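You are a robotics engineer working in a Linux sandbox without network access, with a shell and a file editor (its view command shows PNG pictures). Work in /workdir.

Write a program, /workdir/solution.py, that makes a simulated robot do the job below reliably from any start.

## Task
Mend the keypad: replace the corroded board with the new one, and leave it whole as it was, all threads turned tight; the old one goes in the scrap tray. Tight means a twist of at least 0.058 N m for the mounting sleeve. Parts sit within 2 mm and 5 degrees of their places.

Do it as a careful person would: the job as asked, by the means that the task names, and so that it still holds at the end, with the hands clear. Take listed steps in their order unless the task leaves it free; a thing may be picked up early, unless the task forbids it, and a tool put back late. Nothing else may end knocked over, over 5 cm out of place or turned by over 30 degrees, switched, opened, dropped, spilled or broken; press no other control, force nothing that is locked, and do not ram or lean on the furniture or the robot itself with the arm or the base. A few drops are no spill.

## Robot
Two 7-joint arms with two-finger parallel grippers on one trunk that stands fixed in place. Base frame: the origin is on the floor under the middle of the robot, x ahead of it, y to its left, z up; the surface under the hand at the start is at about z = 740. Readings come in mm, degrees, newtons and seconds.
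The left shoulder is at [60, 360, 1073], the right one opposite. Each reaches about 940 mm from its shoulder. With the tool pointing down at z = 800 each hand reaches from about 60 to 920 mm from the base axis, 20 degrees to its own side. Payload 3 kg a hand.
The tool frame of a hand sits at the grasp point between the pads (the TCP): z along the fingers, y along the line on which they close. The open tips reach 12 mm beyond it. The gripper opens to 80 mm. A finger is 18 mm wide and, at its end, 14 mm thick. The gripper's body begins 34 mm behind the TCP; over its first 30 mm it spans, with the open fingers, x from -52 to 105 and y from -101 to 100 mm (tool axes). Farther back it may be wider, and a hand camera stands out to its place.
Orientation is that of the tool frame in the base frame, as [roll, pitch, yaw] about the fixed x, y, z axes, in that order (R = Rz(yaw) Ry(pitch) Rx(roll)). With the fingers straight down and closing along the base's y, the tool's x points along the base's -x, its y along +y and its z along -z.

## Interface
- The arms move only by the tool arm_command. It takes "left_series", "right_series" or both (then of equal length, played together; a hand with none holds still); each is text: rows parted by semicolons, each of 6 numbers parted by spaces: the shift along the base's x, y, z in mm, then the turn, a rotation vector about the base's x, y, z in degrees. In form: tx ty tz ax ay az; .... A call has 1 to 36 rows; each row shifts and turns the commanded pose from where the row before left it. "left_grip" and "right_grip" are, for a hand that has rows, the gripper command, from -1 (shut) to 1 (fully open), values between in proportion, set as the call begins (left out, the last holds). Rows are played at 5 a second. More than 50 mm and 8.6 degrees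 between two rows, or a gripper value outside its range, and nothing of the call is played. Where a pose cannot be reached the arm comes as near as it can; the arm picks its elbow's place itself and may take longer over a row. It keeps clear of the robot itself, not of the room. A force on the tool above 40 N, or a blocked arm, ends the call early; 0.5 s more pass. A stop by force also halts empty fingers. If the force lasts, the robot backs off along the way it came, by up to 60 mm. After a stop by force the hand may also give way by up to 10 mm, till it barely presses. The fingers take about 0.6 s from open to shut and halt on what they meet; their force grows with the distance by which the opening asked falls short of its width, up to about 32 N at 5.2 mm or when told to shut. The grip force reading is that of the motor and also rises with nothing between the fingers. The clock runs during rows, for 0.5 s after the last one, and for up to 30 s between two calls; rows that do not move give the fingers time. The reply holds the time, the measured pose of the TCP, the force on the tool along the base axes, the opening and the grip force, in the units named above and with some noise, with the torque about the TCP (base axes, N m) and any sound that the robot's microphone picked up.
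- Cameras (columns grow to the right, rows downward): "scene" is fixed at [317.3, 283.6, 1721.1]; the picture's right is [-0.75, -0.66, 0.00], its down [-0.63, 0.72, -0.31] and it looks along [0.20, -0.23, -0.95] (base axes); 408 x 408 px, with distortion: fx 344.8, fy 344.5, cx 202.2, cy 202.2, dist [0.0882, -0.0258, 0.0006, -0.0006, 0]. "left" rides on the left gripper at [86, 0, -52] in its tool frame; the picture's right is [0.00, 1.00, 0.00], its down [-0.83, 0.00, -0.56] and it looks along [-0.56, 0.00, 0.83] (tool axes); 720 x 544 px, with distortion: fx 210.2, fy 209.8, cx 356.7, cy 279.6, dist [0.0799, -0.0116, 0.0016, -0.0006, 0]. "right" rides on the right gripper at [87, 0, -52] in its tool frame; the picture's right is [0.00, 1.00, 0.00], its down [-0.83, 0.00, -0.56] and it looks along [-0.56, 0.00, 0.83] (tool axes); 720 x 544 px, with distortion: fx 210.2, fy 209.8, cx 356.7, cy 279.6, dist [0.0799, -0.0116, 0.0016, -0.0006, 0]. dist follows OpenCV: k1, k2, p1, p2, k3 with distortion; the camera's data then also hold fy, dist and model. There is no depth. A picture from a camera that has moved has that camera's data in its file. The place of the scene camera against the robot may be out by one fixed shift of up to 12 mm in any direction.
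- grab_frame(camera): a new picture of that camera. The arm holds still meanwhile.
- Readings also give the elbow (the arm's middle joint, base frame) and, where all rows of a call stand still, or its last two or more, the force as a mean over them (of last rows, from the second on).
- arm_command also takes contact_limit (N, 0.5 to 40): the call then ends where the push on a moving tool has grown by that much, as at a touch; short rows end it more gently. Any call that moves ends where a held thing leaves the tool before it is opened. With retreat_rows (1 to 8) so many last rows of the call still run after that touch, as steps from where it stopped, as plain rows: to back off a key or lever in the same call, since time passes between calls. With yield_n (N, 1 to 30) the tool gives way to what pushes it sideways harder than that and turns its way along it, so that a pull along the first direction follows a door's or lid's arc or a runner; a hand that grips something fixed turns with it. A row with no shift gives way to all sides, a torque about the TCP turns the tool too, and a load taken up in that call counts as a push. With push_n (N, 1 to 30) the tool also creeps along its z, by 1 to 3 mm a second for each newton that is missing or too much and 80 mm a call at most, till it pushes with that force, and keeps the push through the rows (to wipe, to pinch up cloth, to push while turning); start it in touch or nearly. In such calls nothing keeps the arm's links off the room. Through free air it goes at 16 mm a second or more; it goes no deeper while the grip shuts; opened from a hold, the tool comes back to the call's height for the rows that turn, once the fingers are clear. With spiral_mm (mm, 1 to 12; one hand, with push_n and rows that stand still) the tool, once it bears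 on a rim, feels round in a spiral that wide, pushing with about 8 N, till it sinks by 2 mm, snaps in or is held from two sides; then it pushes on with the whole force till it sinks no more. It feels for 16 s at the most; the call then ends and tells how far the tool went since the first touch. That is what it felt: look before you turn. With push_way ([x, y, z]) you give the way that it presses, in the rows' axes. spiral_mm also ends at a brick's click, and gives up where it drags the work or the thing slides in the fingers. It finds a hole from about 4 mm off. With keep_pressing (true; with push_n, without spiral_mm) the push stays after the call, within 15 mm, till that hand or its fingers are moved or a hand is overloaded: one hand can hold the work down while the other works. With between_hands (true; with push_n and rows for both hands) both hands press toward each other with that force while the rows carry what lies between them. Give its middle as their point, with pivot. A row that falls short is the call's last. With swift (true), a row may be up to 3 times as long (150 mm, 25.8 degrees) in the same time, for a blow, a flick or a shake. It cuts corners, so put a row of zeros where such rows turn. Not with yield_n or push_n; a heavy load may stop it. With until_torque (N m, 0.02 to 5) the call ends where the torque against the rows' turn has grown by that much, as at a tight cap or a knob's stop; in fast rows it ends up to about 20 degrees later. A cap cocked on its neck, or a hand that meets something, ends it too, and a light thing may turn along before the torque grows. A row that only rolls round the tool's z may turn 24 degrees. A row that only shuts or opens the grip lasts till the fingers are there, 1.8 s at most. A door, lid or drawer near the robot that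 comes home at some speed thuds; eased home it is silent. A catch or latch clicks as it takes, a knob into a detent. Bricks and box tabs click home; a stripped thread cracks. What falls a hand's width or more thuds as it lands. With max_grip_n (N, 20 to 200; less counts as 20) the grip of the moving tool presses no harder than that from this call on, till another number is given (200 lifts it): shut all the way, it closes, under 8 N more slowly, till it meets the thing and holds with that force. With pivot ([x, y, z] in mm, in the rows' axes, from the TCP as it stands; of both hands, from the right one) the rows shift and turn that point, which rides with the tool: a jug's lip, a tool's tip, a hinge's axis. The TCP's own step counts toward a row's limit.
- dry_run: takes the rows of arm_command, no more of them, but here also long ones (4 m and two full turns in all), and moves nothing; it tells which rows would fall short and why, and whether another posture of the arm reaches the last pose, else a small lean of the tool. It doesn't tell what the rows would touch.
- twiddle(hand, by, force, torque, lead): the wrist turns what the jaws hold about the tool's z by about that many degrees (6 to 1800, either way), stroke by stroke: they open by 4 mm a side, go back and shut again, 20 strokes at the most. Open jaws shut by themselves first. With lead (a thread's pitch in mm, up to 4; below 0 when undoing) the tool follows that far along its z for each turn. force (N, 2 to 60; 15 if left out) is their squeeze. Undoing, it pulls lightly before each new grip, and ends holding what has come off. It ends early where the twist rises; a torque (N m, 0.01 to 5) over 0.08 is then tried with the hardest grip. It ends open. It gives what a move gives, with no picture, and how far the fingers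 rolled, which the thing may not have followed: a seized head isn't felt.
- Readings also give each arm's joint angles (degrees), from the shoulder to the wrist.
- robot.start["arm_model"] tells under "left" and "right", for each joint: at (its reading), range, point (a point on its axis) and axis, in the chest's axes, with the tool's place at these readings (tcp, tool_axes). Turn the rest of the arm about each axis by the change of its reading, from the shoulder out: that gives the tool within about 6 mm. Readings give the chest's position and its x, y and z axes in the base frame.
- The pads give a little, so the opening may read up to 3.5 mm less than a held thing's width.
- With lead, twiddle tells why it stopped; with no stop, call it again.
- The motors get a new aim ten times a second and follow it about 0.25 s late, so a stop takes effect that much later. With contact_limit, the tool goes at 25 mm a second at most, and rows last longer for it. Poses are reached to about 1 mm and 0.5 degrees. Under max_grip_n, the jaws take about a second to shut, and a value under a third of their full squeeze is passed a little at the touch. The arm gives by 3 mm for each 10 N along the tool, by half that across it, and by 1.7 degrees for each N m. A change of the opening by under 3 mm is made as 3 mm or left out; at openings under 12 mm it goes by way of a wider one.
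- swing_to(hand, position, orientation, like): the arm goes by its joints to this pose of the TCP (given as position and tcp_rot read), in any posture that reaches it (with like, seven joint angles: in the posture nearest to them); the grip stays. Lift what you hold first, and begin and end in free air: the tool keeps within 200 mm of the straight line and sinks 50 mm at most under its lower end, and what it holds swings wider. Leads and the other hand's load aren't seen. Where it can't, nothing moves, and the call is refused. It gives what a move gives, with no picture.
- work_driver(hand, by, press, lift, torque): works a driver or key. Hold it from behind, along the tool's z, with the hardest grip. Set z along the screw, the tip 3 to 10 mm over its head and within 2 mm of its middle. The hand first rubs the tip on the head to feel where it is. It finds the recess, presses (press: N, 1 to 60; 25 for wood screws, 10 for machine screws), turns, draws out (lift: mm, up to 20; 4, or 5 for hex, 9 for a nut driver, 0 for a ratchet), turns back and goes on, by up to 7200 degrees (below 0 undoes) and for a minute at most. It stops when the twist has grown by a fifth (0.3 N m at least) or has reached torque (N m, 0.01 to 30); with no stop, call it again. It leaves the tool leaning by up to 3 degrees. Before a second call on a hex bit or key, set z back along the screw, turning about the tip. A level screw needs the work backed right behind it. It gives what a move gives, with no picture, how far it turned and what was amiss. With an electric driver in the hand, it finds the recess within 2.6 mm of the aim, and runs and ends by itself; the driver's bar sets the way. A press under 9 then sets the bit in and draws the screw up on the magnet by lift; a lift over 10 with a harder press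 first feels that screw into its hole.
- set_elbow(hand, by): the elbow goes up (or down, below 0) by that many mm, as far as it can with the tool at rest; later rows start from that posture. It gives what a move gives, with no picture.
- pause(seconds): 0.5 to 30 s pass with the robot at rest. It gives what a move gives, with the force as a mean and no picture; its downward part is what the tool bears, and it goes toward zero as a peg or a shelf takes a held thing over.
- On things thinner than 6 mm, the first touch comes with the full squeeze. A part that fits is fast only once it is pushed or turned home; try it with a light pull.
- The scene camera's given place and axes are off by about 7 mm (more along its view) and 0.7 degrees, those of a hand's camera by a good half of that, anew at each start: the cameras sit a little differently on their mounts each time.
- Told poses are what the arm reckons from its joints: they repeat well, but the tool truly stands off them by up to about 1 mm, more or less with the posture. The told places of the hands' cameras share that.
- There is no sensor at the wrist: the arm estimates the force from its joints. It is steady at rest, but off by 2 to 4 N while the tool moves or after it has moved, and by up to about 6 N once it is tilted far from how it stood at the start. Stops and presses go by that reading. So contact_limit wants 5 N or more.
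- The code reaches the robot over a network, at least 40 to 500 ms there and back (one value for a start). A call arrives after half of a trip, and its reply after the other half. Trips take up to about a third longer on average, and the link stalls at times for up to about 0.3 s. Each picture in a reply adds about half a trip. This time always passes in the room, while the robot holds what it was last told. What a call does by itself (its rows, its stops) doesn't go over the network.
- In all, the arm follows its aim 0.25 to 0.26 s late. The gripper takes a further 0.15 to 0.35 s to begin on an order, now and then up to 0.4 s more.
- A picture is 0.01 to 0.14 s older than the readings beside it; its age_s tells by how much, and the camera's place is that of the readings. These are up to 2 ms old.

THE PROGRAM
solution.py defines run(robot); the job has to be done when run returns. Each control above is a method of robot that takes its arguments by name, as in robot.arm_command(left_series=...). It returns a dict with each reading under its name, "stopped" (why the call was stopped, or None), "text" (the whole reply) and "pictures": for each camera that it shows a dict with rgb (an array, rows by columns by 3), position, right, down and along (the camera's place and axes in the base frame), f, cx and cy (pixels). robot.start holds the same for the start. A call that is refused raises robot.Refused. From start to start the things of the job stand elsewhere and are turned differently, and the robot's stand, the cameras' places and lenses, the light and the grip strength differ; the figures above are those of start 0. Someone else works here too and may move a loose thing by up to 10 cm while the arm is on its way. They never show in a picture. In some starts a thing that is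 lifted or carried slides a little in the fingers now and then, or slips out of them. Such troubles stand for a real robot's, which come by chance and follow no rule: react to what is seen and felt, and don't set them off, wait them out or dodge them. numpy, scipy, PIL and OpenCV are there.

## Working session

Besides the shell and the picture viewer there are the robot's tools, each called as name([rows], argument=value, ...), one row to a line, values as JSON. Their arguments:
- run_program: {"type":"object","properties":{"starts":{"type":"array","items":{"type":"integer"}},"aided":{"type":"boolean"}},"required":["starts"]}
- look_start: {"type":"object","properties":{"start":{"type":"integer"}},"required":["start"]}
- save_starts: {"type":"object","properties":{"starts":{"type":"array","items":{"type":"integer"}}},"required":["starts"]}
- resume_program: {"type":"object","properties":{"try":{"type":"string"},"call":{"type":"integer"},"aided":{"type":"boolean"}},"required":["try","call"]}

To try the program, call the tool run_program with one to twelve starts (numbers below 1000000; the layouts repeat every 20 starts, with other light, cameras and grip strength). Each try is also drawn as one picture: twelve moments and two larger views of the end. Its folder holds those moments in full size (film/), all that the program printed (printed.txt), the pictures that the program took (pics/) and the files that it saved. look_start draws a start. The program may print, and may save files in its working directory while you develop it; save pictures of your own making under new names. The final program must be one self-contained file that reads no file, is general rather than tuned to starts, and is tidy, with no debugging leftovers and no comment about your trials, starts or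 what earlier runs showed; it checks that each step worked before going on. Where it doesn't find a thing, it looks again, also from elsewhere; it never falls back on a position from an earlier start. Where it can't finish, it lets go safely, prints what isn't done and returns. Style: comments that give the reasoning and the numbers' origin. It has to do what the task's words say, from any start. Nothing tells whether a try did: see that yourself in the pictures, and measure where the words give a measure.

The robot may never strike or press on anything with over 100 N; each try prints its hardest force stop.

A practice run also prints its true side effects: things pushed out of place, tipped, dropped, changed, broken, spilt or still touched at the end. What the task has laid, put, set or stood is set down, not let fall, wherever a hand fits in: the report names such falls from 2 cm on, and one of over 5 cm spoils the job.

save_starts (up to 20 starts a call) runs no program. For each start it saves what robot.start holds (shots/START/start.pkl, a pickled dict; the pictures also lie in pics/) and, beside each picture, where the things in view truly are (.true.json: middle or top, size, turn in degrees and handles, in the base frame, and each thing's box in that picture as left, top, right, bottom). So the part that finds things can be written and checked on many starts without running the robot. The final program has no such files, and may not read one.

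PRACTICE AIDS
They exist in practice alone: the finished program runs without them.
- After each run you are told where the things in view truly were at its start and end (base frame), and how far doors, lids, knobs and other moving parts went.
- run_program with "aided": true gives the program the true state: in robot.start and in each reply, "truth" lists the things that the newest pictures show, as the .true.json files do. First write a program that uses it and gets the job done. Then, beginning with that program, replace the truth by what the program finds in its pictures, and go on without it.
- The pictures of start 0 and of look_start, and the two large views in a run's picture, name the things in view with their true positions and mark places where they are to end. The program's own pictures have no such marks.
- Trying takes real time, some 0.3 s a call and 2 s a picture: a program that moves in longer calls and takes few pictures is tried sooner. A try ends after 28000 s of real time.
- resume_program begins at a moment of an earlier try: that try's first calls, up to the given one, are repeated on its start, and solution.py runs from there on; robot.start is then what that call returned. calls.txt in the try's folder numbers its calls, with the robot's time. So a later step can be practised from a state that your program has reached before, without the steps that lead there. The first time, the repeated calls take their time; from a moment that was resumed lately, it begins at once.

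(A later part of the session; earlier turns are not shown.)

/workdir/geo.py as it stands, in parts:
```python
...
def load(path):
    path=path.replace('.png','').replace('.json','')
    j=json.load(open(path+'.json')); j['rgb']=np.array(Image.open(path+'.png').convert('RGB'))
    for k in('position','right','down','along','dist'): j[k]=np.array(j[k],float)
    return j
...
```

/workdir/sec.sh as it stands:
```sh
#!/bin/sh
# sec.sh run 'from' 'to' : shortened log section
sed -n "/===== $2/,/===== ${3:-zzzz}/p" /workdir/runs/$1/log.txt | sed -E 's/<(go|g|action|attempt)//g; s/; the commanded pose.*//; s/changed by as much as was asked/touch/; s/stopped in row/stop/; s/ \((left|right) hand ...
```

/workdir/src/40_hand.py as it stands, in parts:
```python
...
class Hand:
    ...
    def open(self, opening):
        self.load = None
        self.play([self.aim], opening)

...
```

```bash
cd /workdir && for s in 0 5; do echo "--- $s"; W=300 ./sec.sh 012_start$s 'take off the right' 'take off the left' | sed -n 4,48p | sed -E "s/<(unscrew|remove_sleeves)//g" | cut -c1-150; done
```

```text
--- 0
   ## reserve [-92. -70.   0.] y-0.00 t[-0. -0.]
27 t42 move<travel<approach r r7 {'grip': -0.47} [644.3,-31.7,818.0] y0.2 w 21.1 g 0.1 F [-1.3,0.7,-0.1] M [-0.2,-0.01,0.03] 
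28 look 12 approach r
   ## recognise right sleeve exp [644.77 -32.68 768.92] y0.05 t[ 0. -0.] got [644.89 -32.75 769.11] y-1.50 t[ 0. -0.] q0.85 T([645.0,-32.0,784.0],0.0,
29 t44 move r r5 {'grip': -0.4} [644.8,-31.3,789.5] y-31.4 w 24.2 g 0.1 F [-1.6,0.0,-1.7] M [-0.04,-0.17,-0.11] 
30 t46 shut r r1 {'max_grip_n': 200,'grip': -1.0} [644.7,-31.5,789.6] y-31.4 w 16.1 g 32.1 F [-0.6,0.2,-0.9] M [0.09,-0.14,-0.07] 
31 t48 roll r r9  [643.6,-32.0,790.4] y148.9 w 16.1 g 32.1 F [-4.6,3.4,0.6] M [-0.19,-0.25,0.11] 
32 t50 open r r1 {'grip': -0.4} [645.0,-33.3,790.2] y148.9 w 23.9 g 0.0 F [-2.5,-1.9,-0.2] M [0.0,-0.23,0.03] 
33 t53 roll r r9  [644.4,-31.6,790.8] y-31.7 w 23.9 g 0.0 F [-2.1,-1.1,-0.2] M [0.09,-0.23,0.11] 
34 t53 move r r1  [644.6,-31.9,790.7] y-31.2 w 23.9 g 0.0 F [-2.1,-1.1,-0.4] M [0.13,-0.15,0.03] 
35 t55 shut r r1 {'max_grip_n': 200,'grip': -1.0} [644.5,-31.9,790.7] y-31.2 w 16.1 g 32.0 F [-1.9,-1.5,-0.5] M [0.1,-0.15,-0.03] 
36 t57 roll r r9  [643.9,-32.1,791.2] y149.1 w 16.1 g 32.1 F [-3.4,2.5,0.7] M [0.06,-0.08,-0.02] 
37 t59 open r r1 {'grip': -0.4} [645.1,-33.5,791.3] y148.5 w 23.9 g 0.0 F [-1.7,-0.3,0.4] M [-0.1,-0.16,-0.01] 
38 t62 roll r r9  [644.6,-31.1,791.4] y-31.8 w 23.9 g 0.1 F [-2.1,1.0,-0.1] M [-0.25,-0.12,0.03] 
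39 t62 move r r1  [644.9,-31.4,791.6] y-31.5 w 23.9 g 0.1 F [-1.2,0.2,0.0] M [-0.14,-0.06,0.07] 
40 t64 shut r r1 {'max_grip_n': 200,'grip': -1.0} [644.8,-31.5,791.5] y-31.5 w 16.1 g 32.2 F [-1.5,-1.1,-0.7] M [-0.15,-0.03,0.14] 
41 t66 roll r r9  [643.6,-32.1,792.0] y148.8 w 16.1 g 31.8 F [-4.7,2.0,0.0] M [0.03,-0.26,0.03] 
42 t68 open r r1 {'grip': -0.4} [645.3,-33.8,791.9] y148.8 w 23.9 g 0.1 F [-1.3,-1.0,-0.2] M [0.03,-0.14,0.03] 
43 t70 roll r r9  [645.2,-31.2,792.7] y-31.6 w 23.9 g 0.0 F [-2.0,-0.2,-0.2] M [-0.19,-0.04,0.02] 
44 t71 move r r1  [644.9,-31.6,791.4] y-31.1 w 23.9 g 0.1 F [-1.5,-2.3,0.0] M [0.14,-0.12,-0.02] 
45 t72 shut r r1 {'max_grip_n': 200,'grip': -1.0} [644.9,-31.7,791.4] y-31.1 w 16.1 g 31.9 F [-2.2,-3.1,-0.2] M [0.2,-0.08,-0.06] 
46 t75 roll r r9  [643.6,-32.0,791.9] y149.1 w 16.1 g 32.6 F [-2.3,4.4,0.9] M [-0.23,-0.23,-0.08] 
47 t76 open r r1 {'grip': -0.4} [645.2,-33.5,792.8] y148.5 w 23.9 g 0.0 F [-1.7,0.3,-0.3] M [-0.27,-0.11,0.04] 
48 t79 roll r r9  [645.0,-31.8,792.7] y-31.8 w 23.9 g 0.0 F [-1.0,0.7,-1.0] M [-0.19,-0.09,-0.08] 
49 t80 move r r1  [644.9,-32.1,792.4] y-31.3 w 23.9 g 0.0 F [-1.5,0.4,-1.1] M [-0.12,-0.2,-0.06] 
50 t81 shut r r1 {'max_grip_n': 200,'grip': -1.0} [644.9,-32.2,792.4] y-31.3 w 16.1 g 31.9 F [-1.8,-0.3,-1.1] M [-0.13,-0.22,-0.03] 
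51 t84 roll r r9  [643.5,-31.8,792.9] y149.1 w 16.1 g 31.7 F [-3.6,3.1,-0.9] M [-0.07,-0.18,-0.03] 
52 t85 open r r1 {'grip': -0.4} [645.0,-33.8,793.2] y148.6 w 23.9 g 0.1 F [-1.0,-0.2,0.6] M [-0.05,-0.07,-0.08] 
53 t88 roll r r9  [645.4,-31.8,794.1] y-31.9 w 23.9 g 0.0 F [-0.6,-1.3,-1.7] M [-0.01,-0.06,-0.01] 
54 t88 move r r1  [645.0,-31.6,792.8] y-31.4 w 23.9 g 0.1 F [-1.3,-0.5,-1.4] M [-0.02,-0.07,-0.07] 
55 t90 shut r r1 {'max_grip_n': 200,'grip': -1.0} [644.8,-31.9,792.8] y-31.4 w 16.1 g 31.9 F [-1.9,-1.7,-1.3] M [-0.09,0.01,-0.1] 
56 t92 roll r r9  [643.6,-31.9,793.4] y149.0 w 16.1 g 32.0 F [-4.2,3.1,-0.4] M [-0.21,-0.17,0.1] 
57 t93 open r r1 {'grip': -0.4} [644.9,-33.7,794.0] y148.6 w 23.9 g 0.1 F [-1.6,-0.5,-0.6] M [-0.11,-0.06,0.05] 
58 t96 roll r r9  [645.6,-32.0,794.4] y-32.0 w 23.9 g 0.1 F [-0.3,0.3,0.1] M [-0.24,-0.03,-0.08] 
59 t97 move r r1  [645.3,-31.9,794.2] y-31.5 w 23.9 g 0.1 F [-0.9,-0.1,-0.3] M [-0.12,-0.15,-0.05] 
60 t98 shut r r1 {'max_grip_n': 200,'grip': -1.0} [645.1,-32.1,792.8] y-31.5 w 15.9 g 31.8 F [-1.2,-1.1,0.1] M [-0.09,-0.02,0.02] 
61 t100 roll r r9  [645.0,-33.2,794.3] y148.7 w 15.9 g 31.9 F [-2.2,0.4,-0.9] M [-0.01,-0.08,0.0] 
62 t102 open r r1 {'grip': -0.4} [645.0,-33.2,794.2] y148.5 w 23.9 g 0.1 F [-1.5,-0.7,-0.8] M [-0.06,-0.08,0.01] 
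63 t104 roll r r9  [644.5,-31.8,794.8] y-32.0 w 23.9 g 0.0 F [-1.0,-0.1,-0.4] M [-0.05,-0.07,0.01] 
64 t105 move r r1  [644.2,-31.4,793.2] y-31.5 w 23.9 g 0.2 F [-0.6,-0.7,-0.4] M [0.02,-0.18,0.01] 
65 t106 shut r r1 {'max_grip_n': 200,'grip': -1.0} [644.2,-31.4,793.1] y-31.5 w 15.9 g 31.7 F [-0.4,-1.0,-0.3] M [0.03,-0.13,-0.01] 
66 t109 roll r r9  [644.4,-32.8,793.7] y148.9 w 15.9 g 31.9 F [-2.3,1.5,0.6] M [-0.05,-0.11,0.16] 
67 t111 move<feel<fetch r r6 {'contact_limit': 15} [645.2,-33.7,811.6] y148.5 w 15.9 g 31.9 F [-1.4,-0.4,-1.4] M [-0.07,0.0,-0.03] 
68 t112 move<fetch r r1  [644.9,-33.7,816.7] y148.5 w 15.9 g 32.1 F [-1.0,-1.0,-0.5] M [0.16,-0.06,0.01] 
69 look 13 check_hold<_check_hold<fetch r
--- 5
   ## reserve [-92. -70.   0.] y-0.00 t[-0.  0.]
27 t41 move<travel<approach r r7 {'grip': -0.47} [645.1,-131.5,817.8] y0.2 w 20.6 g 0.1 F [-0.1,0.2,2.1] M [0.09,-0.05,-0.04] 
28 look 12 approach r
   ## recognise right sleeve exp [ 644.52 -131.84  769.27] y0.01 t[-0.  0.] got [ 644.33 -131.78  769.45] y-1.53 t[0. 0.] q0.87 T([645.0,-132.0,784.0]
29 t43 move r r5 {'grip': -0.4} [644.2,-131.6,789.9] y-31.5 w 23.6 g 0.0 F [-0.2,0.9,1.3] M [0.04,-0.08,0.04] 
30 t44 shut r r1 {'max_grip_n': 200,'grip': -1.0} [644.0,-131.6,790.0] y-31.4 w 16.0 g 41.0 F [-0.2,1.1,1.8] M [0.08,-0.06,0.02] 
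31 t46 roll r r9  [644.9,-131.8,790.5] y148.8 w 16.0 g 41.2 F [7.2,-3.1,0.2] M [0.18,-0.06,-0.06] 
32 t48 open r r1 {'grip': -0.4} [644.9,-131.7,790.5] y149.0 w 24.0 g 0.1 F [0.3,-0.3,-0.1] M [0.2,-0.04,-0.1] 
33 t50 roll r r9  [644.9,-131.5,791.1] y-31.8 w 24.0 g 0.0 F [0.3,-0.8,1.3] M [0.11,0.03,-0.03] 
34 t51 move r r1  [644.7,-131.2,790.8] y-31.4 w 24.0 g 0.0 F [0.0,-1.7,1.3] M [0.22,0.04,-0.04] 
35 t52 shut r r1 {'max_grip_n': 200,'grip': -1.0} [644.7,-131.3,790.8] y-31.4 w 16.0 g 41.3 F [-0.1,-1.5,1.6] M [0.18,0.03,-0.04] 
36 t55 roll r r9  [644.1,-131.1,791.2] y149.0 w 16.0 g 40.8 F [3.5,-1.3,0.5] M [0.28,-0.06,-0.07] 
37 t56 open r r1 {'grip': -0.4} [643.2,-131.0,791.2] y148.5 w 24.0 g 0.1 F [0.3,-0.8,0.6] M [0.26,-0.07,-0.04] 
38 t59 roll r r9  [645.4,-131.3,791.9] y-32.1 w 24.0 g 0.0 F [0.1,-0.5,1.4] M [0.04,0.17,-0.19] 
39 t59 move r r1  [644.7,-132.7,791.7] y-31.6 w 24.0 g 0.2 F [0.9,-0.4,1.2] M [0.04,0.26,-0.21] 
40 t61 shut r r1 {'max_grip_n': 200,'grip': -1.0} [645.0,-132.3,791.9] y-31.6 w 16.0 g 40.9 F [2.5,0.2,1.5] M [0.19,0.23,-0.23] 
41 t63 roll r r9  [644.2,-131.6,792.3] y148.8 w 16.0 g 41.2 F [4.4,1.5,1.6] M [-0.02,0.06,-0.07] 
42 t64 open r r1 {'grip': -0.4} [643.0,-131.8,792.5] y148.3 w 23.8 g 0.1 F [1.3,0.2,1.7] M [0.06,0.09,-0.11] 
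43 t67 roll r r9  [644.6,-131.7,792.5] y-31.7 w 23.8 g 0.1 F [0.3,1.6,0.7] M [0.01,0.0,-0.01] 
44 t68 move r r1  [644.7,-131.9,792.5] y-31.2 w 23.8 g 0.0 F [0.8,1.3,0.8] M [0.01,0.06,0.03] 
45 t69 shut r r1 {'max_grip_n': 200,'grip': -1.0} [644.6,-131.8,792.5] y-31.7 w 16.0 g 41.4 F [0.7,1.5,1.2] M [0.04,0.06,-0.04] 
46 t71 roll r r9  [644.6,-131.6,793.1] y149.0 w 16.0 g 41.0 F [3.3,-1.6,1.6] M [0.12,0.11,0.02] 
47 t73 open r r1 {'grip': -0.4} [643.2,-131.3,792.9] y148.5 w 23.8 g 0.1 F [0.7,-1.8,2.0] M [0.09,0.14,-0.03] 
48 t75 roll r r9  [644.7,-132.2,792.9] y-31.9 w 23.8 g 0.1 F [-0.8,1.6,0.7] M [-0.18,-0.13,0.01] 
49 t76 move r r1  [644.5,-131.9,791.8] y-31.5 w 23.8 g 0.1 F [-0.5,1.0,1.5] M [-0.15,-0.07,-0.04] 
50 t77 shut r r1 {'max_grip_n': 200,'grip': -1.0} [644.6,-131.9,791.9] y-31.5 w 16.0 g 41.0 F [0.2,1.3,1.5] M [-0.12,-0.05,-0.08] 
51 t79 roll r r9  [644.1,-131.6,792.6] y148.9 w 16.0 g 40.8 F [4.0,1.4,2.2] M [0.01,-0.09,-0.02] 
52 t80 open r r1 {'grip': -0.4} [643.4,-131.3,793.1] y148.4 w 23.8 g 0.0 F [0.5,0.7,1.4] M [0.05,-0.04,-0.09] 
53 t83 roll r r9  [644.9,-132.5,793.5] y-32.0 w 23.8 g 0.0 F [-0.9,1.1,1.0] M [0.05,-0.19,-0.12] 
54 t84 move r r1  [644.7,-132.5,793.5] y-31.5 w 23.8 g 0.1 F [-0.2,0.4,1.0] M [0.09,-0.12,-0.19] 
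55 t85 shut r r1 {'max_grip_n': 200,'grip': -1.0} [644.8,-132.3,793.5] y-31.5 w 16.0 g 40.7 F [0.1,1.2,1.0] M [0.04,-0.16,-0.2] 
56 t87 roll r r9  [643.8,-131.6,794.2] y148.7 w 16.0 g 40.8 F [1.5,-0.5,2.5] M [0.38,-0.14,-0.07] 
57 t89 open r r1 {'grip': -0.4} [643.8,-131.6,794.1] y148.5 w 23.8 g 0.0 F [-1.1,-0.6,2.6] M [0.34,-0.11,-0.08] 
58 t91 roll r r9  [644.3,-131.9,793.8] y-32.1 w 23.8 g 0.0 F [-1.0,1.2,2.1] M [0.01,-0.2,-0.08] 
59 t92 move r r1  [644.6,-132.4,793.1] y-31.6 w 23.8 g 0.1 F [-0.3,1.5,2.6] M [-0.06,-0.15,-0.08] 
60 t93 shut r r1 {'max_grip_n': 200,'grip': -1.0} [644.7,-132.4,793.1] y-31.6 w 16.0 g 41.7 F [-0.2,1.5,2.8] M [-0.05,-0.13,-0.1] 
61 t96 roll r r9  [643.7,-131.0,794.6] y148.5 w 16.0 g 41.1 F [1.3,-1.5,1.6] M [0.23,0.02,-0.17] 
62 t97 open r r1 {'grip': -0.4} [643.8,-131.0,794.5] y148.4 w 23.8 g 0.0 F [1.2,-1.4,1.6] M [0.25,0.01,-0.19] 
63 t99 roll r r9  [644.6,-132.1,794.7] y-31.8 w 23.8 g 0.0 F [0.4,-0.9,-0.6] M [0.21,-0.03,-0.02] 
64 t100 move r r1  [644.6,-132.3,793.9] y-31.5 w 23.8 g 0.0 F [0.1,-1.6,-0.6] M [0.23,-0.09,-0.03] 
65 t101 shut r r1 {'max_grip_n': 200,'grip': -1.0} [644.6,-132.3,793.9] y-31.5 w 15.8 g 40.9 F [0.4,-1.6,-0.5] M [0.22,-0.07,-0.02] 
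66 t104 roll r r9  [643.8,-131.0,794.6] y148.8 w 15.8 g 40.9 F [1.9,0.9,1.1] M [-0.07,0.15,-0.11] 
67 t106 move<feel<fetch r r6 {'contact_limit': 15} [644.2,-131.7,812.6] y148.6 w 15.8 g 40.5 F [0.8,-0.7,-0.2] M [0.22,0.1,-0.16] 
68 t106 move<fetch r r1  [643.9,-131.6,817.8] y148.5 w 15.8 g 40.8 F [2.0,-1.7,-1.1] M [0.24,0.21,-0.14] 
69 look 13 check_hold<_check_hold<fetch r
```

```bash
cd /workdir && cat > t21.py <<'E'
import pickle,sys
for run in sys.argv[1:]:
    V=pickle.load(open(f'/workdir/runs/{run}/views.pkl','rb')); last={}
    print('---',run)
    for e in V:
        seen={}
        for t in e['truth']:
            if 'centre' not in t: continue
            seen.setdefault(t['name'],[]).append((tuple(t['centre']),t['yaw'],t['tilt']))
        for n,l in seen.items():
            if len(l)>1 or any(k in n for k in('sleeve','plate','retainer','board')): continue
            if n in last and (max(abs(a-b) for a,b in zip(l[0][0],last[n][0][0]))>2 or abs(l[0][1]-last[n][0][1])>2): print(last[n][1],'->',e['n'],e['tag'],n,last[n][0],l[0])
            last[n]=(l[0],e['n'])
    print(list(last))
E
python t21.py 012_start0 012_start1 012_start12 012_start2 012_start3 012_start5 | cut -c1-200
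```

```text
--- 012_start0
296 -> 316 seek<g<put_aside<attempt returned keypad panel ((644.0, 100.0, 766.0), -90.0, 0) ((546.0, 203.0, 769.0), -90.0, 4)
296 -> 316 seek<g<put_aside<attempt scrap tray ((635.0, 390.0, 754.0), -90.0, 0) ((624.0, 417.0, 754.0), -105.0, 0)
318 -> 324 check_hold<_check_hold<fetch<action returned keypad panel ((546.0, 203.0, 769.0), -90.0, 4) ((546.0, 203.0, 795.0), -90.0, 1)
324 -> 326 check_hold<_check_hold<insert<action returned keypad panel ((546.0, 203.0, 795.0), -90.0, 1) ((644.0, 99.0, 787.0), -90.0, 1)
326 -> 331 check_hold<_check_hold<insert<action returned keypad panel ((644.0, 99.0, 787.0), -90.0, 1) ((645.0, 100.0, 766.0), -90.0, 0)
423 -> 446 seek<g<put_aside<attempt returned keypad panel ((644.0, 100.0, 766.0), -90.0, 0) ((546.0, 202.0, 769.0), -90.0, 4)
['spares rest', 'returned keypad panel', 'scrap tray', 'keypad leaflet']
--- 012_start1
178 -> 192 approach<fetch<action<attempt returned keypad panel ((595.0, 50.0, 766.0), -90.0, 0) ((592.0, 50.0, 771.0), -90.0, 9)
260 -> 269 confirm<action<attempt<mount returned keypad panel ((592.0, 51.0, 771.0), -90.0, 9) ((594.0, 51.0, 766.0), -90.0, 0)
367 -> 387 seek<g<put_aside<attempt returned keypad panel ((594.0, 50.0, 766.0), -90.0, 0) ((490.0, 153.0, 769.0), -90.0, 4)
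367 -> 387 seek<g<put_aside<attempt scrap tray ((585.0, 340.0, 754.0), -90.0, 0) ((571.0, 366.0, 754.0), -106.0, 0)
389 -> 395 check_hold<_check_hold<fetch<action returned keypad panel ((490.0, 153.0, 769.0), -90.0, 4) ((489.0, 153.0, 793.0), -90.0, 2)
395 -> 397 check_hold<_check_hold<insert<action returned keypad panel ((489.0, 153.0, 793.0), -90.0, 2) ((593.0, 49.0, 786.0), -90.0, 1)
397 -> 417 seek<g<put_aside<attempt returned keypad panel ((593.0, 49.0, 786.0), -90.0, 1) ((492.0, 153.0, 769.0), -90.0, 4)
419 -> 425 check_hold<_check_hold<fetch<action returned keypad panel ((492.0, 153.0, 769.0), -90.0, 4) ((491.0, 153.0, 793.0), -90.0, 2)
425 -> 427 check_hold<_check_hold<insert<action returned keypad panel ((491.0, 153.0, 793.0), -90.0, 2) ((594.0, 49.0, 787.0), -90.0, 1)
427 -> 445 seek<g<put_aside<attempt returned keypad panel ((594.0, 49.0, 787.0), -90.0, 1) ((594.0, 50.0, 766.0), -90.0, 0)
['spares rest', 'scrap tray', 'returned keypad panel', 'keypad leaflet']
--- 012_start12
241 -> 261 seek<g<put_aside<attempt returned keypad panel ((546.0, -100.0, 766.0), -90.0, 0) ((450.0, 4.0, 769.0), -90.0, 4)
241 -> 261 seek<g<put_aside<attempt scrap tray ((535.0, 190.0, 754.0), -90.0, 0) ((523.0, 219.0, 754.0), -106.0, 0)
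263 -> 269 check_hold<_check_hold<fetch<action returned keypad panel ((450.0, 4.0, 769.0), -90.0, 4) ((450.0, 3.0, 795.0), -90.0, 0)
269 -> 271 check_hold<_check_hold<insert<action returned keypad panel ((450.0, 3.0, 795.0), -90.0, 0) ((547.0, -101.0, 788.0), -90.0, 1)
271 -> 290 seek<g<put_aside<attempt returned keypad panel ((547.0, -101.0, 788.0), -90.0, 1) ((447.0, 3.0, 769.0), -89.0, 4)
292 -> 298 check_hold<_check_hold<fetch<action returned keypad panel ((447.0, 3.0, 769.0), -89.0, 4) ((447.0, 2.0, 794.0), -90.0, 0)
298 -> 300 check_hold<_check_hold<insert<action returned keypad panel ((447.0, 2.0, 794.0), -90.0, 0) ((546.0, -100.0, 788.0), -90.0, 1)
300 -> 322 seek<g<put_aside<attempt returned keypad panel ((546.0, -100.0, 788.0), -90.0, 1) ((448.0, 4.0, 769.0), -90.0, 4)
324 -> 330 check_hold<_check_hold<fetch<action returned keypad panel ((448.0, 4.0, 769.0), -90.0, 4) ((449.0, 4.0, 795.0), -90.0, 1)
330 -> 332 check_hold<_check_hold<insert<action returned keypad panel ((449.0, 4.0, 795.0), -90.0, 1) ((546.0, -101.0, 787.0), -90.0, 1)
332 -> 352 seek<g<put_aside<attempt returned keypad panel ((546.0, -101.0, 787.0), -90.0, 1) ((447.0, 4.0, 769.0), -90.0, 4)
354 -> 361 check_hold<_check_hold<fetch<action returned keypad panel ((447.0, 4.0, 769.0), -90.0, 4) ((449.0, 4.0, 790.0), -90.0, 5)
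361 -> 363 check_hold<_check_hold<insert<action returned keypad panel ((449.0, 4.0, 790.0), -90.0, 5) ((548.0, -101.0, 787.0), -90.0, 1)
363 -> 383 seek<g<put_aside<attempt returned keypad panel ((548.0, -101.0, 787.0), -90.0, 1) ((449.0, 4.0, 769.0), -90.0, 4)
['scrap tray', 'spares rest', 'returned keypad panel', 'keypad leaflet']
--- 012_start2
['returned keypad panel', 'spares rest', 'scrap tray', 'keypad leaflet']
--- 012_start3
236 -> 250 approach<fetch<action<attempt returned keypad panel ((645.0, 100.0, 766.0), -90.0, 0) ((642.0, 100.0, 771.0), -90.0, 9)
321 -> 327 confirm<action<attempt<mount returned keypad panel ((642.0, 100.0, 771.0), -90.0, 9) ((644.0, 100.0, 766.0), -90.0, 0)
['spares rest', 'returned keypad panel', 'scrap tray', 'keypad leaflet']
--- 012_start5
['scrap tray', 'spares rest', 'returned keypad panel', 'keypad leaflet']
```

```bash
cd /workdir && grep -l twiddle runs/*/solution.py; for r in runs/00[3-6]_start0; do echo "-- $r"; grep -n -i -E "twiddle|twist|crack" $r/calls.txt $r/printed.txt $r/log.txt 2>/dev/null | cut -c1-330 | head -14; done
```

```text
runs/003_start0/solution.py
runs/004_start0/solution.py
runs/005_start0/solution.py
runs/008_start0/solution.py
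runs/008_start3/solution.py
runs/008_start4/solution.py
runs/008_start5/solution.py
runs/008_start6/solution.py
runs/008_start9/solution.py
-- runs/003_start0
runs/003_start0/calls.txt:4:4 28.3 s twiddle
runs/003_start0/printed.txt:3:twiddle{'by': -360, 'force': 20, 'lead': -1.0} t 28.3 right [643.5 -31.9 789.5] [-180.0, 0.1, 0.3] w 22.9 gf 0.0 F [-1.8 -0.1  0.3] M [-0.04, -0.12, -0.05] J [-1.4, 51.2, 35.1, 95.7, -38.6, 45.8, -128.8]   ['fingers rolled: -360.0', 'strokes: 3']
-- runs/004_start0
runs/004_start0/calls.txt:4:4 68.9 s twiddle
runs/004_start0/calls.txt:6:6 86.4 s twiddle
runs/004_start0/printed.txt:3:twiddle{'by': -1800, 'force': 20, 'lead': -1.0} t 68.9 right [643.8 -32.2 792.5] [-179.8, 0.2, 70.1] w 22.9 gf 0.1 F [-3.3 -0.6 -0.9] M [-0.09, -0.24, 0.06] J [-7.9, 55.5, 43.7, 94.7, -47.6, 50.5, -194.4]   ['fingers rolled: -970.0', 'strokes: 6']
runs/004_start0/printed.txt:7:twiddle{'by': -1800, 'force': 20, 'lead': -1.0} t 86.4 right [643.8 -31.6 797.7] [-180.0, 0.2, 70.0] w 13.8 gf 19.6 F [-0.3 -0.4 -1. ] M [-0.08, -0.16, -0.06] J [-7.7, 54.6, 43.6, 95.1, -47.1, 50.4, -194.3] STOP it has come off its thread and is still held ['fingers rolled: -180.0', 'strokes: 2', 's
-- runs/005_start0
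runs/005_start0/calls.txt:4:4 68.9 s twiddle
runs/005_start0/calls.txt:6:6 86.4 s twiddle
runs/005_start0/calls.txt:23:23 167.4 s twiddle
runs/005_start0/calls.txt:24:24 211.4 s twiddle
runs/005_start0/printed.txt:14:twiddle{'by': -1800, 'force': 20, 'lead': -1.0} t 167.4 left [645.  212.4 793.2] [-179.9, 0.7, -59.7] w 22.9 gf 0.0 F [-0.7 -0.1 -1. ] M [0.07, -0.19, 0.06] J [36.9, 37.4, -22.4, 113.3, 23.3, 34.1, 119.4]   ['fingers rolled: -840.0', 'strokes: 6']
runs/005_start0/printed.txt:15:twiddle{'by': -1800, 'force': 20, 'lead': -1.0} t 211.4 left [645.  212.8 799.4] [-179.9, 0.3, -59.6] w 13.8 gf 19.9 F [ 0.9 -1.1 -1.1] M [0.26, -0.08, 0.11] J [44.6, 39.0, -30.4, 113.1, 31.9, 36.5, 113.9] STOP it has come off its thread and is still held ['fingers rolled: -540.0', 'strokes: 4', 's
-- runs/006_start0
runs/006_start0/calls.txt:4:4 68.9 s twiddle
runs/006_start0/calls.txt:6:6 86.4 s twiddle
runs/006_start0/calls.txt:23:23 167.4 s twiddle
runs/006_start0/calls.txt:24:24 211.4 s twiddle
```

```bash
cd /workdir && cat dev/x1.py | head -60; W=250 ./sec.sh 008_start3 '' 2>/dev/null | head -0; for s in 3 5; do grep -n -E "twiddle|roll|shut" runs/008_start$s/log.txt | tail -32 | cut -c1-300; echo; done
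```

```text
def run(robot):
    kind={510:'A',486:'B',473:'C',641:'D',648:'E',495:'F'}[int([t for t in robot.start['truth'] if t['name']=='new board'][0]['centre'][0])]
    note('kind',kind); side='left' if kind=='E' else 'right'
    H,PP=prepare(robot,(side,)); h=H[side]; P=PP[side]; at=P@pose((0,STUDS[side],50))
    def grab(yaw,dz=0,**kw):
        h.move(at@pose((0,0,dz),yaw),opening=24); h.settle(at@pose((0,0,dz),yaw)); h.grip(0,**kw)
    def peek():
        h.look(); tr('sleeve','panel')
    h.move(at@pose((0,0,30)),opening=24)
    if kind=='A':
        grab(0)
        for k in range(5): h.roll(2)
        peek()
        for k in range(25): h.roll(-2)
        peek()
        for k in range(6): h.roll(-8)
        peek(); h.grip(24); peek()
    if kind=='B':
        for thr,rate in ((0.05,4),(0.08,4),(0.12,4),(0.08,12),(0.15,12),(0.1,20)):
            y=tget('mounting sleeve'); grab(0); h.roll(100); h.roll(-170,rate=rate,until_torque=thr); note('stop at',thr,rate,yaw_of(h.pose),h.twist); peek()
            h.take=robot.pause(seconds=0.5); y=yaw_of(h.pose); h.grip(24); peek()
            at=at@pose(yaw=wrap(y-yaw_of(at),60))
    if kind=='C':
        grab(0); h.roll(60); h.grip(24); grab(0)
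        h.read(robot.twiddle(hand=side,by=90,force=25,torque=0.07,lead=1)); peek()
        h.read(robot.twiddle(hand=side,by=30,force=25,torque=0.12,lead=1)); peek()
        h.read(robot.twiddle(hand=side,by=30,force=40,torque=0.3,lead=1)); peek()
    if kind=='F':
        grab(0,max_grip_n=20)
        for k in range(12): h.roll(-4)
        peek()
        for k in range(5): h.roll(-10)
        h.grip(24); peek()
    if kind in 'DE':
        lo=-60 if side=='right' else -120
        for k in range(7):
            grab(lo,0.5*k); h.roll(180,1.0)
            if k<6: h.grip(24); h.roll(-180)
            if k in(0,4,5): peek()
        peek(); h.roll(60,1.0); top=h.pose
        for dz in (1,2,4): h.move(top@pose((0,0,dz)))
        peek(); h.move(top@pose((0,0,16)),pace=5); h.roll(-180 if side=='right' else -120); peek()
        up=at@pose((0,0,19),yaw_of(h.pose)-yaw_of(at))
        for d in ((0,0),(0.7,0),(-0.7,0),(0,1.2),(0,-1.2),(2,0),(0,-3)):
            T=pose((*d,0))@up; h.move(T); h.settle(T)
            s=h.move(h.pose@pose((0,0,-22)),pace=2,contact_limit=6); note('offset',d,'stop',s,h.place-at[:3,3]); peek()
            h.move(pose((0,0,up[2,3]-h.place[2]))@h.pose,pace=5)
        T=pose((2.5,1.5,-3))@up; h.move(T)
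        h.play([h.pose]*10,push_n=6,spiral_mm=4); note('spiral',h.place-at[:3,3]); peek()
        h.grip(24); peek()
    h.move(h.pose@pose((0,0,40)),opening=30); h.look()
28:20 t32 roll r r5  [644.6, -32.7, 791.3] y100.5 w 13.9 g 39.3 F [0.7, 2.7, -0.1] M [-0.14, 0.09, -0.15] 
29:21 t33 roll r r36 {'until_torque': 0.05} [644.6, -32.8, 791.3] y98.7 w 13.9 g 38.6 F [-1.5, 1.1, 0.2] M [0.01, -0.08, -0.11] ['stopped in row 2 (right hand): the torque grew by the amount asked; the commanded pose is now the measured one']
49:32 t48 roll r r5  [644.4, -32.6, 791.1] y79.0 w 13.9 g 38.8 F [2.6, 1.9, 0.1] M [-0.13, -0.18, 0.08] 
50:33 t52 roll r r36 {'until_torque': 0.08} [644.0, -32.3, 791.0] y32.3 w 13.9 g 38.7 F [1.4, -0.6, -0.9] M [-0.16, 0.14, 0.08] ['stopped in row 14 (right hand): the torque grew by the amount asked; the commanded pose is now the measured one']
70:44 t66 roll r r5  [644.6, -32.0, 791.5] y72.7 w 13.9 g 39.5 F [0.4, 2.8, 0.8] M [-0.06, -0.05, -0.09] 
71:45 t68 roll r r36 {'until_torque': 0.12} [644.6, -32.0, 791.4] y53.8 w 13.9 g 39.1 F [-2.1, 1.6, -0.2] M [-0.07, 0.07, 0.11] ['stopped in row 7 (right hand): the torque grew by the amount asked; the commanded pose is now the measured one']
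91:56 t82 roll r r5  [644.6, -31.9, 791.5] y94.3 w 13.9 g 39.0 F [0.0, 3.7, -0.6] M [-0.24, 0.09, -0.1] 
92:57 t83 roll r r15 {'until_torque': 0.08} [644.7, -31.8, 791.5] y85.9 w 13.9 g 38.6 F [0.8, 2.1, -0.1] M [-0.17, 0.14, -0.19] ['stopped in row 3 (right hand): the torque grew by the amount asked; the commanded pose is now the measured one']
110:66 t96 roll r r5  [644.6, -31.7, 791.5] y66.1 w 13.9 g 38.3 F [3.2, 5.3, -0.2] M [0.12, 0.09, 0.17] 
111:67 t100 roll r r15 {'until_torque': 0.15} [645.6, -31.7, 790.8] y-104.2 w 13.9 g 39.0 F [-1.9, -2.4, 0.7] M [-0.1, 0.15, 0.1] 
131:78 t114 roll r r5  [644.4, -31.7, 791.1] y56.0 w 13.9 g 38.9 F [2.2, 3.7, -1.0] M [-0.38, 0.03, -0.02] 
132:79 t116 roll r r9 {'until_torque': 0.1} [644.4, -31.9, 791.0] y-9.0 w 13.9 g 39.6 F [1.6, 1.6, -0.8] M [-0.21, 0.33, 0.07] ['stopped in row 5 (right hand): the torque grew by the amount asked; the commanded pose is now the measured one']
```

```bash
cd /workdir && for s in 4 0 9; do echo "--- $s"; sed -n '/kind/,$p' runs/008_start$s/log.txt | grep -E "kind|twiddle|roll|grip|T " | sed -E 's/\[6[0-9.]+, [-0-9.]+, //; s/\[5[0-9.]+, [-0-9.]+, //' | tail -44 | cut -c1-330; done
```

```text
--- 4
kind C
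7 t10 move<prepare r r16 {'right_grip': 1.0} 839.8] y120.0 w 79.9 g 0.0 F [-1.4, -0.3, 0.2] M [-0.03, -0.15, 0.12] 
9 t13 move<prepare r r12 {'right_grip': 0.25} 840.0] y29.8 w 50.0 g 0.0 F [1.0, -0.3, -0.2] M [-0.04, -0.05, 0.0] 
11 t16 move<prepare r r12 {'right_grip': -0.35} 839.8] y-60.0 w 25.9 g 0.1 F [0.4, -0.6, -0.9] M [0.13, -0.21, -0.11] 
13 t18 move r r8 {'right_grip': -0.4} 820.8] y0.3 w 23.0 g 0.1 F [0.4, 0.0, 0.2] M [-0.04, -0.03, 0.17] 
14 t19 move<grab r r1 {'right_grip': -0.4} 791.2] y0.2 w 23.0 g 0.0 F [0.3, 0.2, -0.7] M [-0.15, -0.21, -0.01] 
19 t23 grip<grab r r1 {'right_grip': -1.0} 790.0] y-0.3 w 14.0 g 33.9 F [0.5, 0.6, -0.5] M [0.26, -0.23, -0.08] 
20 t24 roll r r3  790.1] y60.1 w 14.0 g 34.5 F [0.6, -2.1, -1.2] M [-0.17, 0.06, -0.03] 
21 t26 grip r r1 {'right_grip': -0.4} 790.2] y60.0 w 23.8 g 0.0 F [0.2, -0.3, -1.1] M [0.08, 0.03, -0.01] 
22 t28 move<grab r r8 {'right_grip': -0.4} 790.1] y-0.1 w 23.8 g 0.0 F [0.1, -0.1, -0.2] M [0.06, -0.12, -0.08] 
27 t32 grip<grab r r1 {'right_grip': -1.0} 790.7] y-0.3 w 14.0 g 34.2 F [1.1, 0.6, -0.2] M [0.0, -0.03, 0.04] 
28 t46  r twiddle {'hand': 'right', 'by': 90, 'force': 25, 'torque': 0.07, 'lead': 1} 790.5] y-64.0 w 23.0 g 0.1 F [2.0, 0.8, -1.3] M [-0.12, 0.24, -0.01] ['fingers rolled: 63.0', 'strokes: 3', 'stopped: the twist at the wrist rose to the torque asked for']
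    T panel back plate 776.0] -90.0 0
    T mounting sleeve 784.0] -90.0 0
    T mounting sleeve 784.0] -94.0 0
    T returned keypad panel 766.0] -90.0 0
30 t58  r twiddle {'hand': 'right', 'by': 30, 'force': 25, 'torque': 0.12, 'lead': 1} 790.5] y-73.3 w 23.0 g 0.1 F [0.7, -0.1, -1.3] M [-0.01, -0.11, 0.04] ['fingers rolled: 2.0', 'strokes: 2', 'stopped: the twist at the wrist rose to the torque asked for']
    T panel back plate 776.0] -90.0 0
    T mounting sleeve 784.0] -90.0 0
    T mounting sleeve 784.0] -104.0 0
    T returned keypad panel 766.0] -90.0 0
32 t71  r twiddle {'hand': 'right', 'by': 30, 'force': 40, 'torque': 0.3, 'lead': 1} 790.5] y-82.9 w 23.0 g 0.0 F [0.9, 0.4, -1.2] M [-0.06, -0.08, 0.04] ['fingers rolled: 2.0', 'strokes: 2', 'stopped: the twist at the wrist rose to the torque asked for']
    T panel back plate 776.0] -90.0 0
    T mounting sleeve 784.0] -90.0 0
    T mounting sleeve 784.0] -113.0 0
    T returned keypad panel 766.0] -90.0 0
34 t72 move r r2 {'right_grip': -0.25} 830.7] y-82.9 w 29.9 g 0.1 F [0.6, 0.4, -0.9] M [0.02, 0.02, -0.04] 
--- 0
27 t32 roll r r1  789.5] y6.0 w 13.8 g 32.5 F [-1.8, -0.2, -1.0] M [-0.12, -0.16, -0.15] 
28 t33 roll r r1  789.5] y4.0 w 13.8 g 31.9 F [-1.0, -0.8, 0.0] M [0.01, -0.19, -0.05] 
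29 t34 roll r r1  789.5] y2.0 w 13.8 g 32.0 F [-1.5, -0.4, -0.4] M [-0.03, -0.18, 0.11] 
30 t35 roll r r1  789.5] y0.2 w 13.8 g 31.8 F [-2.6, 0.1, -0.1] M [-0.22, -0.35, 0.05] 
31 t36 roll r r1  789.5] y-1.8 w 13.8 g 32.5 F [-3.6, -0.7, 1.1] M [-0.21, -0.27, 0.0] 
32 t37 roll r r1  789.5] y-4.0 w 13.8 g 31.8 F [-2.3, -1.1, 0.1] M [0.23, -0.14, -0.02] 
33 t38 roll r r1  789.5] y-6.0 w 13.8 g 31.7 F [-2.7, 0.6, 0.2] M [-0.19, 0.01, 0.15] 
34 t39 roll r r1  789.5] y-7.7 w 13.8 g 32.8 F [-1.9, -0.5, 1.2] M [0.06, 0.17, 0.1] 
35 t40 roll r r1  789.5] y-9.6 w 13.8 g 32.7 F [-2.5, -0.8, 1.2] M [-0.29, -0.27, 0.09] 
36 t40 roll r r1  789.5] y-11.6 w 13.8 g 31.8 F [-3.7, -0.7, 1.2] M [-0.15, -0.23, 0.3] 
37 t41 roll r r1  789.5] y-13.4 w 13.8 g 31.8 F [2.5, 0.8, -0.8] M [-0.02, -0.13, 0.05] 
38 t42 roll r r1  789.5] y-15.4 w 13.8 g 31.8 F [2.1, 0.0, -0.2] M [-0.13, 0.0, 0.28] 
39 t43 roll r r1  789.5] y-17.3 w 13.8 g 31.7 F [0.8, -0.7, -0.6] M [0.12, 0.06, 0.29] 
40 t44 roll r r1  789.5] y-19.5 w 13.8 g 31.9 F [-0.6, -0.2, 0.3] M [-0.11, 0.18, 0.38] 
41 t45 roll r r1  789.5] y-21.3 w 13.8 g 32.3 F [-4.1, -1.0, 1.9] M [-0.1, -0.26, 0.28] 
42 t46 roll r r1  789.5] y-23.3 w 13.8 g 32.7 F [0.7, -0.6, -0.2] M [0.04, 0.0, 0.27] 
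43 t47 roll r r1  789.5] y-25.3 w 13.8 g 31.7 F [-0.4, -1.3, -0.5] M [-0.05, -0.03, 0.41] 
44 t47 roll r r1  789.4] y-27.4 w 13.8 g 31.5 F [-1.8, -0.7, -0.8] M [0.05, -0.25, 0.57] 
45 t48 roll r r1  789.4] y-29.1 w 13.8 g 31.4 F [-2.8, -1.4, 0.0] M [0.06, -0.23, 0.5] 
46 t49 roll r r1  789.4] y-31.0 w 13.8 g 32.1 F [-1.5, -0.8, -0.4] M [0.09, -0.12, 0.32] 
47 t50 roll r r1  789.4] y-33.2 w 14.3 g 32.2 F [-3.4, 0.6, 1.1] M [-0.15, -0.14, 0.36] 
48 t51 roll r r1  789.4] y-35.1 w 14.3 g 32.1 F [-3.9, 1.2, 1.1] M [-0.09, -0.13, 0.54] 
49 t52 roll r r1  789.4] y-37.1 w 14.6 g 31.6 F [-1.0, -0.6, 0.8] M [0.01, -0.11, 0.51] 
50 t53 roll r r1  789.4] y-38.8 w 14.8 g 32.0 F [-4.0, -0.8, 1.1] M [0.16, -0.14, 0.54] 
    T panel back plate 776.0] -90.0 0
    T mounting sleeve 784.0] -90.0 0
    T mounting sleeve 784.0] -122.0 0
    T returned keypad panel 766.0] -90.0 0
52 t54 roll r r1  789.4] y-47.2 w 15.6 g 31.5 F [-2.6, 0.5, -0.5] M [-0.05, -0.14, 0.41] 
53 t55 roll r r1  789.3] y-55.4 w 15.9 g 32.3 F [-2.5, 3.3, -0.8] M [-0.28, 0.01, 0.48] 
54 t55 roll r r1  789.3] y-63.7 w 16.1 g 31.6 F [-2.9, 1.4, 0.3] M [-0.44, 0.02, 0.17] 
55 t56 roll r r1  789.4] y-71.8 w 15.9 g 31.7 F [-2.1, 0.4, -1.3] M [-0.07, 0.08, 0.23] 
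56 t57 roll r r1  789.5] y-79.7 w 15.3 g 32.1 F [-3.1, 1.0, 0.8] M [-0.1, -0.08, 0.02] 
57 t58 roll r r1  789.4] y-87.9 w 14.3 g 32.4 F [-3.8, 5.2, -0.6] M [-0.37, 0.19, -0.08] 
    T panel back plate 776.0] -90.0 0
    T mounting sleeve 785.0] -90.0 0
    T mounting sleeve 784.0] -122.0 0
    T returned keypad panel 766.0] -90.0 0
59 t60 grip r r1 {'right_grip': -0.4} 789.4] y-88.2 w 24.2 g 0.0 F [-2.2, -0.8, -0.6] M [-0.12, -0.22, -0.02] 
    T panel back plate 776.0] -90.0 0
    T mounting sleeve 784.0] -90.0 0
    T mounting sleeve 784.0] -122.0 0
    T returned keypad panel 766.0] -90.0 0
61 t61 move r r2 {'right_grip': -0.25} 829.2] y-88.1 w 30.4 g 0.1 F [-0.1, -0.2, -0.8] M [-0.04, 0.05, -0.01] 
--- 9
kind F
7 t12 move<prepare r r16 {'right_grip': 1.0} 840.2] y120.9 w 79.9 g 0.1 F [-1.9, 1.2, -1.2] M [-0.28, -0.4, 0.1] 
9 t16 move<prepare r r12 {'right_grip': 0.25} 840.0] y30.1 w 50.0 g 0.1 F [-2.0, 1.0, -1.3] M [-0.03, -0.22, -0.02] 
11 t19 move<prepare r r12 {'right_grip': -0.35} 839.6] y-59.4 w 25.9 g 0.0 F [-0.4, 1.9, -1.4] M [-0.15, -0.14, 0.17] 
13 t22 move r r8 {'right_grip': -0.4} 819.6] y0.3 w 22.9 g 0.1 F [-1.9, -0.5, -0.3] M [0.01, -0.26, 0.02] 
14 t23 move<grab r r1 {'right_grip': -0.4} 789.9] y0.1 w 22.9 g 0.0 F [-1.3, -0.2, -0.8] M [-0.06, -0.24, 0.13] 
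19 t28 grip<grab r r1 {'max_grip_n': 20, 'right_grip': -1.0} 789.9] y-0.2 w 14.1 g 19.3 F [-1.9, -0.3, -0.6] M [0.08, -0.27, 0.17] 
20 t29 roll r r1  789.9] y-4.2 w 14.1 g 19.5 F [-2.9, -0.6, 0.9] M [0.2, -0.1, 0.28] 
21 t30 roll r r1  789.9] y-8.2 w 14.1 g 18.8 F [-2.6, -1.7, 0.1] M [0.2, -0.29, 0.22] 
22 t31 roll r r1  789.9] y-11.9 w 14.1 g 19.2 F [-1.9, 0.4, -0.6] M [0.01, 0.06, 0.22] 
23 t32 roll r r1  789.9] y-15.7 w 14.1 g 18.9 F [-1.3, -0.2, -0.3] M [-0.14, -0.2, 0.35] 
24 t33 roll r r1  789.9] y-19.9 w 14.1 g 19.6 F [-0.2, 0.1, -1.1] M [-0.09, -0.14, 0.36] 
25 t34 roll r r1  789.9] y-23.6 w 14.4 g 21.0 F [-0.9, 0.9, -1.5] M [0.04, -0.02, 0.38] 
26 t35 roll r r1  789.7] y-27.7 w 14.8 g 22.7 F [-0.4, -0.1, -2.4] M [-0.02, -0.1, 0.34] 
27 t36 roll r r1  789.7] y-32.1 w 15.2 g 20.1 F [-3.2, -1.0, -1.5] M [0.0, -0.04, 0.22] 
28 t37 roll r r1  789.7] y-35.7 w 15.5 g 21.3 F [-0.9, -0.2, -1.5] M [-0.01, -0.23, 0.23] 
29 t38 roll r r1  789.7] y-40.0 w 15.9 g 21.8 F [-3.0, -2.4, -1.3] M [-0.06, -0.3, 0.38] 
30 t39 roll r r1  789.7] y-43.8 w 15.9 g 22.4 F [-3.1, -3.1, -0.8] M [-0.01, -0.11, 0.31] 
31 t40 roll r r1  789.8] y-48.0 w 15.9 g 22.6 F [-3.1, -3.2, -1.1] M [-0.15, -0.18, 0.09] 
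    T panel back plate 776.0] -90.0 0
    T mounting sleeve 784.0] -90.0 0
    T mounting sleeve 784.0] -110.0 0
    T returned keypad panel 766.0] -90.0 0
33 t41 roll r r1  789.8] y-58.2 w 15.9 g 22.3 F [-1.8, -4.2, -0.9] M [-0.04, -0.05, 0.02] 
34 t42 roll r r1  789.6] y-68.3 w 15.2 g 19.8 F [-4.3, -2.0, -0.1] M [-0.05, -0.22, -0.02] 
35 t44 roll r r1  789.7] y-78.2 w 14.1 g 18.1 F [-4.4, -3.1, 0.4] M [-0.15, -0.12, -0.16] 
36 t44 roll r r1  789.7] y-87.9 w 14.8 g 22.0 F [-7.1, -4.5, 1.9] M [0.0, -0.08, 0.31] 
37 t46 roll r r1  789.6] y-98.1 w 15.5 g 21.1 F [-6.5, -2.9, -1.1] M [0.25, -0.25, 0.18] 
38 t48 grip r r1 {'right_grip': -0.4} 789.7] y-98.1 w 23.7 g 0.0 F [-1.8, 2.0, -1.4] M [0.11, -0.36, -0.04] 
    T panel back plate 776.0] -90.0 0
    T mounting sleeve 784.0] -90.0 0
    T mounting sleeve 784.0] -110.0 0
    T returned keypad panel 766.0] -90.0 0
40 t50 move r r2 {'right_grip': -0.25} 830.0] y-98.1 w 29.6 g 0.1 F [-1.0, 1.3, -1.6] M [-0.09, 0.08, -0.06] 
```

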